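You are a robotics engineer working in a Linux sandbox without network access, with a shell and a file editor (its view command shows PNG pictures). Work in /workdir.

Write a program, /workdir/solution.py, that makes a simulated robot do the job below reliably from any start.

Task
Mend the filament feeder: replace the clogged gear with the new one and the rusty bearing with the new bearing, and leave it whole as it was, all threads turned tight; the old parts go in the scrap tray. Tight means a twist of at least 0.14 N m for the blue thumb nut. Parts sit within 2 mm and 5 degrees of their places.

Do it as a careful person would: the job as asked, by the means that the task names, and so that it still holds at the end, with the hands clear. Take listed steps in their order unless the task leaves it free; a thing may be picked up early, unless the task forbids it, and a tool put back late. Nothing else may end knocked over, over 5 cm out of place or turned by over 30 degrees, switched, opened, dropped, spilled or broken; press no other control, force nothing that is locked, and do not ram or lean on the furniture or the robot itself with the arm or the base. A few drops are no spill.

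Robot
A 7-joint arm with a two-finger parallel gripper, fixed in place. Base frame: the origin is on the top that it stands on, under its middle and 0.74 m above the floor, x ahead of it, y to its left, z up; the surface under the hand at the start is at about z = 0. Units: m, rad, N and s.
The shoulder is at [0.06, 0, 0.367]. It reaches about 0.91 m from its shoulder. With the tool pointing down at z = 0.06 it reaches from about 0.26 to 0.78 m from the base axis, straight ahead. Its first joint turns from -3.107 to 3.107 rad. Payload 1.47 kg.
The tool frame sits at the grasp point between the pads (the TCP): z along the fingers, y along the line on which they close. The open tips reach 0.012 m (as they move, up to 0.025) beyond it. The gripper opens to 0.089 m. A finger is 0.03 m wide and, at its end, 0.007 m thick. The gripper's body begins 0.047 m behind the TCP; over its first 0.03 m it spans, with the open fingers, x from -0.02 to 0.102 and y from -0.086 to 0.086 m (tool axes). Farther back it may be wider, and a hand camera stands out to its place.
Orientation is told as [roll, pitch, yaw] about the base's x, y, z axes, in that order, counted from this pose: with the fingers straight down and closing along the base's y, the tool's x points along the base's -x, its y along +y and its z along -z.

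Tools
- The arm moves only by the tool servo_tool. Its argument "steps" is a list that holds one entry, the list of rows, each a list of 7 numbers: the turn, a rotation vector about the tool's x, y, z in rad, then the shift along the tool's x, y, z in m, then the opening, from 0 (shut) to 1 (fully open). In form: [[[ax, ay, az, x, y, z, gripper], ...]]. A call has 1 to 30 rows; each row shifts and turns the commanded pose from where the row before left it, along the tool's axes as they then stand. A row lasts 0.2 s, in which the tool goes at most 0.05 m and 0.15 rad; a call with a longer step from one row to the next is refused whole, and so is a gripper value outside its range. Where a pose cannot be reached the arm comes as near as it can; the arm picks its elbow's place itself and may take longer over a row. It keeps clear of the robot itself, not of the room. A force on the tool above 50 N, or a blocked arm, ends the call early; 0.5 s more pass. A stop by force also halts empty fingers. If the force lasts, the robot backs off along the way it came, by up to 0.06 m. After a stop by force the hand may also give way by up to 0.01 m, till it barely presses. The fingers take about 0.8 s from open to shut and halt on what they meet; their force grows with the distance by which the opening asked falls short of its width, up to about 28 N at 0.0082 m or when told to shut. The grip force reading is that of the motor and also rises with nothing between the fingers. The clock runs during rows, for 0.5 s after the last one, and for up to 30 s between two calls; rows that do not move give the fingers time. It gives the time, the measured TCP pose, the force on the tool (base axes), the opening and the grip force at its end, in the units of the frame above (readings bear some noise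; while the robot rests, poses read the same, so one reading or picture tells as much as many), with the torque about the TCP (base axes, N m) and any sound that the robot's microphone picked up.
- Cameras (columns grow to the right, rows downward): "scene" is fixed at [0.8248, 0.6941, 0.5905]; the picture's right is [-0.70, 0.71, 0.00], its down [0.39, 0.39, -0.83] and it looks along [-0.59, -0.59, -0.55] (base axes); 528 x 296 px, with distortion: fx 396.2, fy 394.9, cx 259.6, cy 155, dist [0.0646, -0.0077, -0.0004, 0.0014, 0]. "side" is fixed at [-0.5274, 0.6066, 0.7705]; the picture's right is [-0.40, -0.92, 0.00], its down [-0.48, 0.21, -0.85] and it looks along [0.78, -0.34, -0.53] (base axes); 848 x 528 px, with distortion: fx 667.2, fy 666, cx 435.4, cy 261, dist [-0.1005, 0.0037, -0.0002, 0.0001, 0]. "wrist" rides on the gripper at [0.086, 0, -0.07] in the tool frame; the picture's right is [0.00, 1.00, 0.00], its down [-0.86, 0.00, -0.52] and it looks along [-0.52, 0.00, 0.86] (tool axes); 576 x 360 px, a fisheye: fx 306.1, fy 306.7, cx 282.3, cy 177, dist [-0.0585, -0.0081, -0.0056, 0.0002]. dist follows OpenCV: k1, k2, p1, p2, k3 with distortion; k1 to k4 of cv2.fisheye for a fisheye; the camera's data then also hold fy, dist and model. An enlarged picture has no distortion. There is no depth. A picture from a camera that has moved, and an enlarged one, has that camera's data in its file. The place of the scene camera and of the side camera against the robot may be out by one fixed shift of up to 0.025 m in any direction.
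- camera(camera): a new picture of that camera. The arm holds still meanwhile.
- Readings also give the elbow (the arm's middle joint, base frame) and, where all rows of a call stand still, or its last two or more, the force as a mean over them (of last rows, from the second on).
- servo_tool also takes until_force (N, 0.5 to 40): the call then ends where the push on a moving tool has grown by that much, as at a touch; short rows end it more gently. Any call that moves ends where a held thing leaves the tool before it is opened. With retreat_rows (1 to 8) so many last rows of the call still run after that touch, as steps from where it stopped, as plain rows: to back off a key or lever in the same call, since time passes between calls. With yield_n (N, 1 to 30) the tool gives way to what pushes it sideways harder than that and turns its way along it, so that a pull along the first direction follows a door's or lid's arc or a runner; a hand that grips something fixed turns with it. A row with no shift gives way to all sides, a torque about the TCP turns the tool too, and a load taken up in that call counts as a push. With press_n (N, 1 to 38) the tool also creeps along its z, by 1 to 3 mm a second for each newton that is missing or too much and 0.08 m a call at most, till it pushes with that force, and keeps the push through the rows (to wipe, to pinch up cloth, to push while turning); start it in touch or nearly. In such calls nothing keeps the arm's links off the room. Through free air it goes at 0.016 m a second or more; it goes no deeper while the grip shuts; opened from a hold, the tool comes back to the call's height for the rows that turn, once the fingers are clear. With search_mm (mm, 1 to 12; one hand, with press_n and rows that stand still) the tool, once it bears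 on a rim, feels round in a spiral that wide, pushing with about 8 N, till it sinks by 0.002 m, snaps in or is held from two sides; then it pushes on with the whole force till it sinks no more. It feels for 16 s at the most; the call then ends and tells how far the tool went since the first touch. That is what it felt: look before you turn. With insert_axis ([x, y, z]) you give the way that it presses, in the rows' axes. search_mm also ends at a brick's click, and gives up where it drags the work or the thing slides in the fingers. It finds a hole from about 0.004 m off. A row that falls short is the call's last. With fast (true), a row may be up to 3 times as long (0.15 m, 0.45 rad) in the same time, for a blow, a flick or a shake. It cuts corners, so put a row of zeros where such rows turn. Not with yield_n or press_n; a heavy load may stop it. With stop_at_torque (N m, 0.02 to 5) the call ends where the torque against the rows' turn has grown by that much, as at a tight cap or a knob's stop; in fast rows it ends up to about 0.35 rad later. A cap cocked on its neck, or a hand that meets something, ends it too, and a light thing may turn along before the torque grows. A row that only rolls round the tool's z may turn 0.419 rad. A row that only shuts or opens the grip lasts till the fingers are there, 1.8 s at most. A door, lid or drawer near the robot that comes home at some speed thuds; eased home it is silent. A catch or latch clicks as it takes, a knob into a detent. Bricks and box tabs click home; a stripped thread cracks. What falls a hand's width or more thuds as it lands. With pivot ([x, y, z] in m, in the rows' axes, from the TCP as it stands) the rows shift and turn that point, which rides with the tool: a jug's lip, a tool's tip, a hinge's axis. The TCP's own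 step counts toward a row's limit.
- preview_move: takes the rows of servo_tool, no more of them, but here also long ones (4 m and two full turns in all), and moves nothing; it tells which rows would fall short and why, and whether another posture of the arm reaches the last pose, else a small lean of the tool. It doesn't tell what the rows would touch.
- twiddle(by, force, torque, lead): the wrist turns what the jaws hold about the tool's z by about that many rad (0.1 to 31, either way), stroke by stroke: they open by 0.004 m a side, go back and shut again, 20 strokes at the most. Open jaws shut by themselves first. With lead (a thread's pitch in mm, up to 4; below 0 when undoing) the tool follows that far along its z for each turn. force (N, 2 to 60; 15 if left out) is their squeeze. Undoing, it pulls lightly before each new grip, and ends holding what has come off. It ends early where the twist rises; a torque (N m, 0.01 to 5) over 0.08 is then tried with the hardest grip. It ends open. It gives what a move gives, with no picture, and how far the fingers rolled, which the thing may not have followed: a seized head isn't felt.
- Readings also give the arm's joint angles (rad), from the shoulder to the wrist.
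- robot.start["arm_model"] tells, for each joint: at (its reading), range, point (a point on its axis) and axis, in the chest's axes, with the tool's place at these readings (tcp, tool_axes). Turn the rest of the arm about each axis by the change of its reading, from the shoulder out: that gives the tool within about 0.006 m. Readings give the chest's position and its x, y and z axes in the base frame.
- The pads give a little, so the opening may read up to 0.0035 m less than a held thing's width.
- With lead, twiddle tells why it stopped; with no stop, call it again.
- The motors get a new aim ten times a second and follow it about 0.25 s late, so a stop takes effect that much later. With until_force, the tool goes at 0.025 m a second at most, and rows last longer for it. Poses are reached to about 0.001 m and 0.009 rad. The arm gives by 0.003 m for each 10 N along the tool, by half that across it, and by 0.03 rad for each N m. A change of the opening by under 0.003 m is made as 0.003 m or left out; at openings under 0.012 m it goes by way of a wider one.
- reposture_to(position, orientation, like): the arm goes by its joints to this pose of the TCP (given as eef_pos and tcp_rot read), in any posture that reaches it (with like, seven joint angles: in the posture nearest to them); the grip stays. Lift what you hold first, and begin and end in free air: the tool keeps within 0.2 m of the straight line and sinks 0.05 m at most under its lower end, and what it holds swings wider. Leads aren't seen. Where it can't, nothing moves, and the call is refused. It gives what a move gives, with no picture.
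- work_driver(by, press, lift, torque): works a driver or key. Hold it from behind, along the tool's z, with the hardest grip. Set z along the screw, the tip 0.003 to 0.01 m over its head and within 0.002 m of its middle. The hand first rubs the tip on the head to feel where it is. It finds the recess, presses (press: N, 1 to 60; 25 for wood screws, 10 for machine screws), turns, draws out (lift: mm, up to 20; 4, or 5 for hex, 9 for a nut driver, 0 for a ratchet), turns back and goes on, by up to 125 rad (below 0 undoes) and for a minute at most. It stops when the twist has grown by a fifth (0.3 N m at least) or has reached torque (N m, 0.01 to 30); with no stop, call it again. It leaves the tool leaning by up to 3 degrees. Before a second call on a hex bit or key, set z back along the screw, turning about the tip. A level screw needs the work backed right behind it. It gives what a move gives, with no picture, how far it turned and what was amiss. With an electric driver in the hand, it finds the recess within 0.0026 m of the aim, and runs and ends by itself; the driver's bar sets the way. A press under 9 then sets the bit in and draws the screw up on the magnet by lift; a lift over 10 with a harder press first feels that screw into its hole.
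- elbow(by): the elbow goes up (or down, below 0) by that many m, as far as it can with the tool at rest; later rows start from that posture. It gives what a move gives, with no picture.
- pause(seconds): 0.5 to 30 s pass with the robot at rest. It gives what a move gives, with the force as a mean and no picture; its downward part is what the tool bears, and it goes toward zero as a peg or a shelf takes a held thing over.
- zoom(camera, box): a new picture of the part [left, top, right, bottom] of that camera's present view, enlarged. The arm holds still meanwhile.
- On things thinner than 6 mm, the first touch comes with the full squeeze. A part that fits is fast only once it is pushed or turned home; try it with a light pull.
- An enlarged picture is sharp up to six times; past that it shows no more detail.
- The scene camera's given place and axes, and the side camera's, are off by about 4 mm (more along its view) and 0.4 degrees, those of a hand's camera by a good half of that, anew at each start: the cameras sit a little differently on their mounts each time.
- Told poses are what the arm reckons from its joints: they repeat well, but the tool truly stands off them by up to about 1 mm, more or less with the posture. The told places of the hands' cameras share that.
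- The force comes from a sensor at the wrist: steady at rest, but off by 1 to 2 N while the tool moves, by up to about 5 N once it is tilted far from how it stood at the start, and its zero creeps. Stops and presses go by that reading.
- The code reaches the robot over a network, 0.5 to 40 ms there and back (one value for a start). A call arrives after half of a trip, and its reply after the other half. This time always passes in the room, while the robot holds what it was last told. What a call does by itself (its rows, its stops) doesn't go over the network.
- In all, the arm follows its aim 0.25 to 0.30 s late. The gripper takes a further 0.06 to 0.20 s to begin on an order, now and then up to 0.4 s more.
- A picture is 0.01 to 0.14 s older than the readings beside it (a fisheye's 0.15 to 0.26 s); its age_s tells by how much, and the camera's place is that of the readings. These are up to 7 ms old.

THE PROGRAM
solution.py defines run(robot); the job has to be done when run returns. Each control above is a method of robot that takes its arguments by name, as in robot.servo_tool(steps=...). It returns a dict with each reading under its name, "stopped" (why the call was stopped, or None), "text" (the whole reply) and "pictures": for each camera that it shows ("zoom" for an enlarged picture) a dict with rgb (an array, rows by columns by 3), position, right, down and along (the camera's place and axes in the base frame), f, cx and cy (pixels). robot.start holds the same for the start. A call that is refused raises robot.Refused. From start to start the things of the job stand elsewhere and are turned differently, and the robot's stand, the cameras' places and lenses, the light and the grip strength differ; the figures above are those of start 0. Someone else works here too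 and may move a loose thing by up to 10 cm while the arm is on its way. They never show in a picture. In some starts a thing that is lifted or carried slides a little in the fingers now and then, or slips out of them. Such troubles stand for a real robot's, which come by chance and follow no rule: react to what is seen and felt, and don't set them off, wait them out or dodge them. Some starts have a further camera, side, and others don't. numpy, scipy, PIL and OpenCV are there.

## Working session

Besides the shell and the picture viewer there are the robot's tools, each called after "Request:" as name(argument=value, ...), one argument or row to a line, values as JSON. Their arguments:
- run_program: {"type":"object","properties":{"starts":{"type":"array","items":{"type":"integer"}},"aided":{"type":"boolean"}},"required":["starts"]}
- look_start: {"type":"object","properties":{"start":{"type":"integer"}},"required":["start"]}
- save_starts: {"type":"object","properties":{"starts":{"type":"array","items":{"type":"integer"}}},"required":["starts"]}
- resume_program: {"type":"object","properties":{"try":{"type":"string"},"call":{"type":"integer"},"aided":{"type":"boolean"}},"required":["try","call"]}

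Start 0 reads:
time_s: 0.0
eef_pos: [0.3764, 0.1081, 0.3757]
tcp_rot: [0.0, 0.002, 0.0]
wrist_force: [0.0, 0.0, 0.0]
moment: [-0.01, 0.0, 0.0]
opening: 0.0889
finger_force: 0.0
joint angles: [1.178, -0.654, -0.663, 2.342, -0.393, 1.36, -2.433]
elbow: [0.034, -0.147, 0.6251]
chest position: [-0.0, 0.0002, 0.367]
chest axes: [[1.0, -0.0002, 0.0], [0.0002, 1.0, 0.0], [0.0, 0.0, 1.0]]
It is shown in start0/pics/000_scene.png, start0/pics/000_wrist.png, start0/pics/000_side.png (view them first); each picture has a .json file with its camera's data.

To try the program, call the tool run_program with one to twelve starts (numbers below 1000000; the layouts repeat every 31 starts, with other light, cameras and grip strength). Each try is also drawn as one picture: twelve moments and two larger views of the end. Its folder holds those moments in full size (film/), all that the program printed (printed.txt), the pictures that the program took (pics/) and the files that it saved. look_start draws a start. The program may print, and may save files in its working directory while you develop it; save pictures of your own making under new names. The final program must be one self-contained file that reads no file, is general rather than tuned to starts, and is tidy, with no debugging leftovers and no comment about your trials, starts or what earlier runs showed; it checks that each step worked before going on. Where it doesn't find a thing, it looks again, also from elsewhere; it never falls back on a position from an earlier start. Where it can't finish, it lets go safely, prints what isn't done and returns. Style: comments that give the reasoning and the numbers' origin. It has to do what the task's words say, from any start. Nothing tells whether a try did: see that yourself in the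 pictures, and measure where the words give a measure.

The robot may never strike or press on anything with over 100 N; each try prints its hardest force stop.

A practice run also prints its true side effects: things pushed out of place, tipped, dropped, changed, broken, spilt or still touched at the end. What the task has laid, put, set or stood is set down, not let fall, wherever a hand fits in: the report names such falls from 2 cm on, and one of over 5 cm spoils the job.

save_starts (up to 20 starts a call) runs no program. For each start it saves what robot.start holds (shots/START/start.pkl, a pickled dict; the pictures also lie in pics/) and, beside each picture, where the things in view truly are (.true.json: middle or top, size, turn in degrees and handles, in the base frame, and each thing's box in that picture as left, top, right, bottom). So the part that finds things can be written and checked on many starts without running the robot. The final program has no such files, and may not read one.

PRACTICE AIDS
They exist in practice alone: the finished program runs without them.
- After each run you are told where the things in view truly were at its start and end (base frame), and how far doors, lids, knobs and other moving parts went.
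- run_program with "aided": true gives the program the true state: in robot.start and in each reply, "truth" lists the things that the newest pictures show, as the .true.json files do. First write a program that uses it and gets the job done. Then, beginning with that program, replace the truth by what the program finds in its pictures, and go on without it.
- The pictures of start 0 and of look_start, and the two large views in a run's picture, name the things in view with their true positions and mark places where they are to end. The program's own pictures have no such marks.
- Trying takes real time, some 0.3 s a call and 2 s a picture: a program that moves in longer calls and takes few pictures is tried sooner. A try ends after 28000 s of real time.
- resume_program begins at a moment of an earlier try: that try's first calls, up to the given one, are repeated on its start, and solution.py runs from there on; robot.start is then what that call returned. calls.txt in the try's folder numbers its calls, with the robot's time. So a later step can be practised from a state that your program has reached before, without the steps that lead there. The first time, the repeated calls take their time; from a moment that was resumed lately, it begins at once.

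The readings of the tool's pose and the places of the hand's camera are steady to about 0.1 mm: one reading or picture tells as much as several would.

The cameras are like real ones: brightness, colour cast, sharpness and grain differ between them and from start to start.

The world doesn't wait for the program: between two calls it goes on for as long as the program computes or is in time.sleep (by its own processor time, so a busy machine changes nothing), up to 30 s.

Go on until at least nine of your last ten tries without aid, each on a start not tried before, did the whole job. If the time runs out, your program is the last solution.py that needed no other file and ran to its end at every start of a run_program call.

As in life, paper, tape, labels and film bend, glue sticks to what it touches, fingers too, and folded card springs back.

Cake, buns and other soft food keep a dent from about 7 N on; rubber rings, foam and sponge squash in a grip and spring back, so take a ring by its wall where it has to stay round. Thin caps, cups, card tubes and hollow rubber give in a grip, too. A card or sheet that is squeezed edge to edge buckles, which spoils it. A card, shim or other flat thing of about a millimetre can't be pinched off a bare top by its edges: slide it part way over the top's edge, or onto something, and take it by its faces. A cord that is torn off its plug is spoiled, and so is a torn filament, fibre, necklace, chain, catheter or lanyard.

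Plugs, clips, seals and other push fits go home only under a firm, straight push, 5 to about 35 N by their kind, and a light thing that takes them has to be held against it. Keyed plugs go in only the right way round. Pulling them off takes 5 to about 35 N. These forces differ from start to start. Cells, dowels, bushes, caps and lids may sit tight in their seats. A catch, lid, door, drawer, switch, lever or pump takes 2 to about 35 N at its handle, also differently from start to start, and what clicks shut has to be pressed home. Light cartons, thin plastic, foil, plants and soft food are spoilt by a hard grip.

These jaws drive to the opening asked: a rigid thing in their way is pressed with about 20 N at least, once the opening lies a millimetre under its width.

```bash
cd /workdir; ls -laR . | head -50; cat start0/pics/*.json; nproc; free -g; python3 -c "import sys, numpy, scipy, cv2; print(sys.version, numpy.__version__, scipy.__version__, cv2.__version__)"
```

```text
.:
total 16
drwxr-xr-x  4 agent agent 4096 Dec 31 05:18 .
drwxr-xr-x 22 root  root  4096 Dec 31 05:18 ..
drwxr-xr-x  2 agent agent 4096 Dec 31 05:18 pics
drwxr-xr-x  3 agent agent 4096 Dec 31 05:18 start0

./pics:
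total 8
drwxr-xr-x 2 agent agent 4096 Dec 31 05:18 .
drwxr-xr-x 4 agent agent 4096 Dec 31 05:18 ..

./start0:
total 12
drwxr-xr-x 3 agent agent 4096 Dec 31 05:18 .
drwxr-xr-x 4 agent agent 4096 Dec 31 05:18 ..
drwxr-xr-x 2 agent agent 4096 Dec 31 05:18 pics

./start0/pics:
total 1132
drwxr-xr-x 2 agent agent   4096 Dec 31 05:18 .
drwxr-xr-x 3 agent agent   4096 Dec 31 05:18 ..
-rw-r--r-- 1 agent agent    276 Jan  1  1970 000_scene.json
-rw-r--r-- 1 agent agent 269880 Jan  1  1970 000_scene.png
-rw-r--r-- 1 agent agent    277 Jan  1  1970 000_side.json
-rw-r--r-- 1 agent agent 576676 Jan  1  1970 000_side.png
-rw-r--r-- 1 agent agent    274 Jan  1  1970 000_wrist.json
-rw-r--r-- 1 agent agent 288317 Jan  1  1970 000_wrist.png
{"position": [0.8248, 0.6941, 0.5905], "right": [-0.7024, 0.7118, 0.0], "down": [0.3916, 0.3865, -0.835], "along": [-0.5944, -0.5865, -0.5502], "f": 396.2, "cx": 259.6, "cy": 155.0, "fy": 394.9, "dist": [0.0646, -0.0077, -0.0004, 0.0014, 0], "model": "radial", "age_s": 0.122}{"position": [-0.5274, 0.6066, 0.7705], "right": [-0.4019, -0.9157, 0.0], "down": [-0.4824, 0.2117, -0.85], "along": [0.7783, -0.3416, -0.5268], "f": 667.2, "cx": 435.4, "cy": 261.0, "fy": 666.0, "dist": [-0.1005, 0.0037, -0.0002, 0.0001, 0], "model": "radial", "age_s": 0.105}{"position": [0.2908, 0.1088, 0.4455], "right": [-0.0013, 1.0, -0.0019], "down": [0.8572, 0.0021, 0.515], "along": [0.5151, -0.0009, -0.8572], "f": 306.1, "cx": 282.3, "cy": 177.0, "fy": 306.7, "dist": [-0.0585, -0.0081, -0.0056, 0.0002], "model": "fisheye", "age_s": 0.227}2
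               total        used        free      shared  buff/cache   available
Mem:               3           0           3           0           0           3
Swap:              0           0           0
3.13.15 (main, Aug  5 2026, 12:25:43) [GCC 15.3.0] 2.3.5 1.16.1 4.12.0
```

View /workdir/start0/pics/000_scene.png

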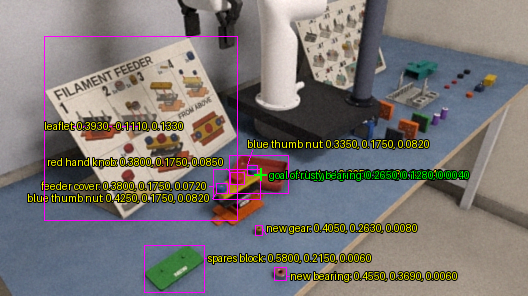

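View /workdir/start0/pics/000_wrist.png

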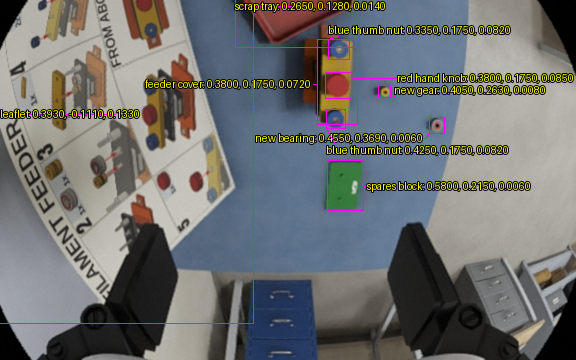

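View /workdir/start0/pics/000_side.png

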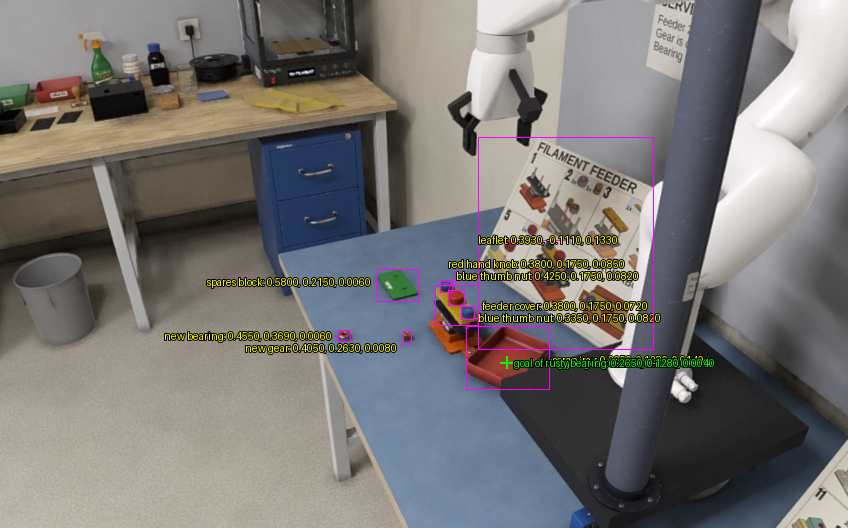

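Request:
save_starts(
  starts=[0,1,2,3,4,5,6,7,8,9,10,11,12,13,14,15,16,17,18,19],
)

```text
shots/0: start.pkl, pics/000_scene.true.json, pics/000_wrist.true.json, pics/000_side.true.json
shots/1: start.pkl, pics/000_scene.true.json, pics/000_wrist.true.json, pics/000_side.true.json
shots/2: start.pkl, pics/000_scene.true.json, pics/000_wrist.true.json, pics/000_side.true.json
shots/3: start.pkl, pics/000_scene.true.json, pics/000_wrist.true.json, pics/000_side.true.json
shots/4: start.pkl, pics/000_scene.true.json, pics/000_wrist.true.json, pics/000_side.true.json
shots/5: start.pkl, pics/000_scene.true.json, pics/000_wrist.true.json, pics/000_side.true.json
shots/6: start.pkl, pics/000_scene.true.json, pics/000_wrist.true.json, pics/000_side.true.json
shots/7: start.pkl, pics/000_scene.true.json, pics/000_wrist.true.json, pics/000_side.true.json
shots/8: start.pkl, pics/000_scene.true.json, pics/000_wrist.true.json, pics/000_side.true.json
shots/9: start.pkl, pics/000_scene.true.json, pics/000_wrist.true.json, pics/000_side.true.json
shots/10: start.pkl, pics/000_scene.true.json, pics/000_wrist.true.json, pics/000_side.true.json
shots/11: start.pkl, pics/000_scene.true.json, pics/000_wrist.true.json, pics/000_side.true.json
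shots/12: start.pkl, pics/000_scene.true.json, pics/000_wrist.true.json, pics/000_side.true.json
shots/13: start.pkl, pics/000_scene.true.json, pics/000_wrist.true.json, pics/000_side.true.json
shots/14: start.pkl, pics/000_scene.true.json, pics/000_wrist.true.json, pics/000_side.true.json
shots/15: start.pkl, pics/000_scene.true.json, pics/000_wrist.true.json, pics/000_side.true.json
shots/16: start.pkl, pics/000_scene.true.json, pics/000_wrist.true.json, pics/000_side.true.json
shots/17: start.pkl, pics/000_scene.true.json, pics/000_wrist.true.json, pics/000_side.true.json
shots/18: start.pkl, pics/000_scene.true.json, pics/000_wrist.true.json, pics/000_side.true.json
shots/19: start.pkl, pics/000_scene.true.json, pics/000_wrist.true.json, pics/000_side.true.json
```

Request:
save_starts(
  starts=[20,21,22,23,24,25,26,27,28,29,30,31,32,33,34,35,36,37,38,39],
)

```text
shots/20: start.pkl, pics/000_scene.true.json, pics/000_wrist.true.json, pics/000_side.true.json
shots/21: start.pkl, pics/000_scene.true.json, pics/000_wrist.true.json, pics/000_side.true.json
shots/22: start.pkl, pics/000_scene.true.json, pics/000_wrist.true.json, pics/000_side.true.json
shots/23: start.pkl, pics/000_scene.true.json, pics/000_wrist.true.json, pics/000_side.true.json
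shots/24: start.pkl, pics/000_scene.true.json, pics/000_wrist.true.json, pics/000_side.true.json
shots/25: start.pkl, pics/000_scene.true.json, pics/000_wrist.true.json, pics/000_side.true.json
shots/26: start.pkl, pics/000_scene.true.json, pics/000_wrist.true.json, pics/000_side.true.json
shots/27: start.pkl, pics/000_scene.true.json, pics/000_wrist.true.json, pics/000_side.true.json
shots/28: start.pkl, pics/000_scene.true.json, pics/000_wrist.true.json, pics/000_side.true.json
shots/29: start.pkl, pics/000_scene.true.json, pics/000_wrist.true.json, pics/000_side.true.json
shots/30: start.pkl, pics/000_scene.true.json, pics/000_wrist.true.json, pics/000_side.true.json
shots/31: start.pkl, pics/000_scene.true.json, pics/000_wrist.true.json, pics/000_side.true.json
shots/32: start.pkl, pics/000_scene.true.json, pics/000_wrist.true.json, pics/000_side.true.json
shots/33: start.pkl, pics/000_scene.true.json, pics/000_wrist.true.json, pics/000_side.true.json
shots/34: start.pkl, pics/000_scene.true.json, pics/000_wrist.true.json, pics/000_side.true.json
shots/35: start.pkl, pics/000_scene.true.json, pics/000_wrist.true.json, pics/000_side.true.json
shots/36: start.pkl, pics/000_scene.true.json, pics/000_wrist.true.json, pics/000_side.true.json
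shots/37: start.pkl, pics/000_scene.true.json, pics/000_wrist.true.json, pics/000_side.true.json
shots/38: start.pkl, pics/000_scene.true.json, pics/000_wrist.true.json, pics/000_side.true.json
shots/39: start.pkl, pics/000_scene.true.json, pics/000_wrist.true.json, pics/000_side.true.json
```

```bash
cd /workdir; ls shots/0 shots/0/pics; cat shots/0/pics/000_scene.true.json; echo; cat shots/0/pics/000_wrist.true.json; echo; python3 -c "
import pickle
d=pickle.load(open('shots/0/start.pkl','rb'))
for k,v in d.items():
    if k=='pictures':
        for c,p in v.items():
            print(c,{a:(b.shape if a=='rgb' else b) for a,b in p.items()})
    else: print(k,repr(v))
"
```

```text
shots/0:
pics
start.pkl

shots/0/pics:
000_scene.json
000_scene.png
000_scene.true.json
000_side.json
000_side.png
000_side.true.json
000_wrist.json
000_wrist.png
000_wrist.true.json
{"time_s": 0.0, "things": [{"name": "new gear", "centre": [0.405, 0.263, 0.008], "size": [0.014, 0.014, 0.015], "yaw": 177.0, "tilt": 0, "foot_top_z": [0.0, 0.015], "box": [255, 225, 262, 235]}, {"name": "new bearing", "centre": [0.455, 0.369, 0.006], "size": [0.022, 0.022, 0.011], "yaw": -163.0, "tilt": 0, "foot_top_z": [0.0, 0.011], "box": [274, 267, 286, 280]}, {"name": "feeder cover", "centre": [0.38, 0.175, 0.072], "size": [0.11, 0.036, 0.009], "yaw": 180.0, "tilt": 0, "foot_top_z": [0.067, 0.076], "box": [213, 169, 260, 199]}, {"name": "blue thumb nut", "centre": [0.425, 0.175, 0.082], "size": [0.022, 0.022, 0.013], "yaw": 180.0, "tilt": 0, "foot_top_z": [0.076, 0.089], "box": [216, 183, 227, 193]}, {"name": "blue thumb nut", "centre": [0.335, 0.175, 0.082], "size": [0.022, 0.022, 0.013], "yaw": 180.0, "tilt": 0, "foot_top_z": [0.076, 0.089], "box": [247, 165, 257, 175]}, {"name": "red hand knob", "centre":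 [0.38, 0.175, 0.085], "size": [0.028, 0.028, 0.014], "yaw": 180.0, "tilt": 0, "foot_top_z": [0.078, 0.092], "box": [230, 172, 244, 184]}, {"name": "feeder scrap", "top": [0.265, 0.128, 0.004], "size": [0.124, 0.094], "yaw": -60.0}, {"name": "leaflet", "centre": [0.393, -0.111, 0.133], "size": [0.42, 0.193, 0.265], "yaw": -168.0, "tilt": 0, "foot_top_z": [0.0, 0.265], "box": [44, 36, 237, 220]}, {"name": "scrap tray", "centre": [0.265, 0.128, 0.014], "size": [0.13, 0.1, 0.028], "yaw": -60.0, "tilt": 0, "foot_top_z": [0.0, 0.028], "box": [229, 155, 288, 193]}, {"name": "spares block", "centre": [0.58, 0.215, 0.006], "size": [0.1, 0.056, 0.012], "yaw": 180.0, "tilt": 0, "foot_top_z": [0.0, 0.012], "box": [144, 245, 204, 292]}]}
{"time_s": 0.0, "things": [{"name": "new gear", "centre": [0.405, 0.263, 0.008], "size": [0.014, 0.014, 0.015], "yaw": 177.0, "tilt": 0, "foot_top_z": [0.0, 0.015], "box": [378, 85, 390, 97]}, {"name": "new bearing", "centre": [0.455, 0.369, 0.006], "size": [0.022, 0.022, 0.011], "yaw": -163.0, "tilt": 0, "foot_top_z": [0.0, 0.011], "box": [429, 117, 444, 133]}, {"name": "feeder cover", "centre": [0.38, 0.175, 0.072], "size": [0.11, 0.036, 0.009], "yaw": 180.0, "tilt": 0, "foot_top_z": [0.067, 0.076], "box": [317, 39, 357, 124]}, {"name": "blue thumb nut", "centre": [0.425, 0.175, 0.082], "size": [0.022, 0.022, 0.013], "yaw": 180.0, "tilt": 0, "foot_top_z": [0.076, 0.089], "box": [326, 109, 345, 128]}, {"name": "blue thumb nut", "centre": [0.335, 0.175, 0.082], "size": [0.022, 0.022, 0.013], "yaw": 180.0, "tilt": 0, "foot_top_z": [0.076, 0.089], "box": [328, 39, 349, 59]}, {"name": "red hand knob", "centre": [0.38, 0.175, 0.085], "size": [0.028, 0.028, 0.014], "yaw": 180.0, "tilt": 0, "foot_top_z": [0.078, 0.092], "box": [325, 72, 351, 98]}, {"name":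 "feeder scrap", "top": [0.265, 0.128, 0.004], "size": [0.124, 0.094], "yaw": -60.0}, {"name": "leaflet", "centre": [0.393, -0.111, 0.133], "size": [0.42, 0.193, 0.265], "yaw": -168.0, "tilt": 0, "foot_top_z": [0.0, 0.265], "box": [-23, -98, 253, 323]}, {"name": "scrap tray", "centre": [0.265, 0.128, 0.014], "size": [0.13, 0.1, 0.028], "yaw": -60.0, "tilt": 0, "foot_top_z": [0.0, 0.028], "box": [235, -50, 359, 47]}, {"name": "spares block", "centre": [0.58, 0.215, 0.006], "size": [0.1, 0.056, 0.012], "yaw": 180.0, "tilt": 0, "foot_top_z": [0.0, 0.012], "box": [327, 160, 363, 210]}]}
stopped None
text 'time_s: 0.0\neef_pos: [0.3764, 0.1081, 0.3757]\ntcp_rot: [0.0, 0.002, 0.0]\nwrist_force: [0.0, 0.0, 0.0]\nmoment: [-0.01, 0.0, 0.0]\nopening: 0.0889\nfinger_force: 0.0\njoint angles: [1.178, -0.654, -0.663, 2.342, -0.393, 1.36, -2.433]\nelbow: [0.034, -0.147, 0.6251]\nchest position: [-0.0, 0.0002, 0.367]\nchest axes: [[1.0, -0.0002, 0.0], [0.0002, 1.0, 0.0], [0.0, 0.0, 1.0]]'
time_s 0.0
eef_pos [0.3764, 0.1081, 0.3757]
tcp_rot [0.0, 0.002, 0.0]
wrist_force [0.0, 0.0, 0.0]
moment [-0.01, 0.0, 0.0]
opening 0.0889
finger_force 0.0
joint angles [1.178, -0.654, -0.663, 2.342, -0.393, 1.36, -2.433]
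elbow [0.034, -0.147, 0.6251]
chest position [-0.0, 0.0002, 0.367]
chest axes [[1.0, -0.0002, 0.0], [0.0002, 1.0, 0.0], [0.0, 0.0, 1.0]]
scene {'position': array([0.8248, 0.6941, 0.5905]), 'right': array([-0.7024,  0.7118,  0.    ]), 'down': array([ 0.3916,  0.3865, -0.835 ]), 'along': array([-0.5944, -0.5865, -0.5502]), 'f': 396.2, 'cx': 259.6, 'cy': 155.0, 'fy': 394.9, 'dist': array([ 0.0646, -0.0077, -0.0004,  0.0014,  0.    ]), 'model': 'radial', 'age_s': 0.122, 'rgb': (296, 528, 3)}
wrist {'position': array([0.2908, 0.1088, 0.4455]), 'right': array([-0.0013,  1.    , -0.0019]), 'down': array([0.8572, 0.0021, 0.515 ]), 'along': array([ 0.5151, -0.0009, -0.8572]), 'f': 306.1, 'cx': 282.3, 'cy': 177.0, 'fy': 306.7, 'dist': array([-0.0585, -0.0081, -0.0056,  0.0002]), 'model': 'fisheye', 'age_s': 0.227, 'rgb': (360, 576, 3)}
side {'position': array([-0.5274,  0.6066,  0.7705]), 'right': array([-0.4019, -0.9157,  0.    ]), 'down': array([-0.4824,  0.2117, -0.85  ]), 'along': array([ 0.7783, -0.3416, -0.5268]), 'f': 667.2, 'cx': 435.4, 'cy': 261.0, 'fy': 666.0, 'dist': array([-1.005e-01,  3.700e-03, -2.000e-04,  1.000e-04,  0.000e+00]), 'model': 'radial', 'age_s': 0.105, 'rgb': (528, 848, 3)}
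arm_model {'at': [1.17827, -0.65363, -0.66357, 2.34293, -0.39287, 1.36014, -2.43229], 'range': [[-3.05433, 3.05433], [-2.02458, 2.05949], [-3.05433, 3.05433], [-0.05236, 3.15905], [-3.05433, 3.05433], [-1.65806, 3.10669], [-3.05433, 3.05433]], 'point': [[0.06, 0.0, 0.0], [0.06, 0.0, 0.0], [-0.0081, -0.1646, 0.2326], [0.0343, -0.1467, 0.2578], [0.319, 0.0589, 0.2556], [0.319, 0.0589, 0.2556], [0.3765, 0.1083, 0.1585]], 'axis': [[0.0, 0.0, 1.0], [-0.924, 0.3824, 0.0], [-0.2326, -0.5619, 0.7938], [-0.5408, 0.7531, 0.3746], [0.7414, 0.6372, -0.2106], [-0.6518, 0.7584, 0.0004], [-0.0015, -0.0008, -1.0]], 'slides': [False, False, False, False, False, False, False], 'tcp': [0.3763, 0.1082, 0.0087], 'tool_axes': [[-1.0, -0.0005, 0.0015], [-0.0005, 1.0, -0.0008], [-0.0015, -0.0008, -1.0]]}
```

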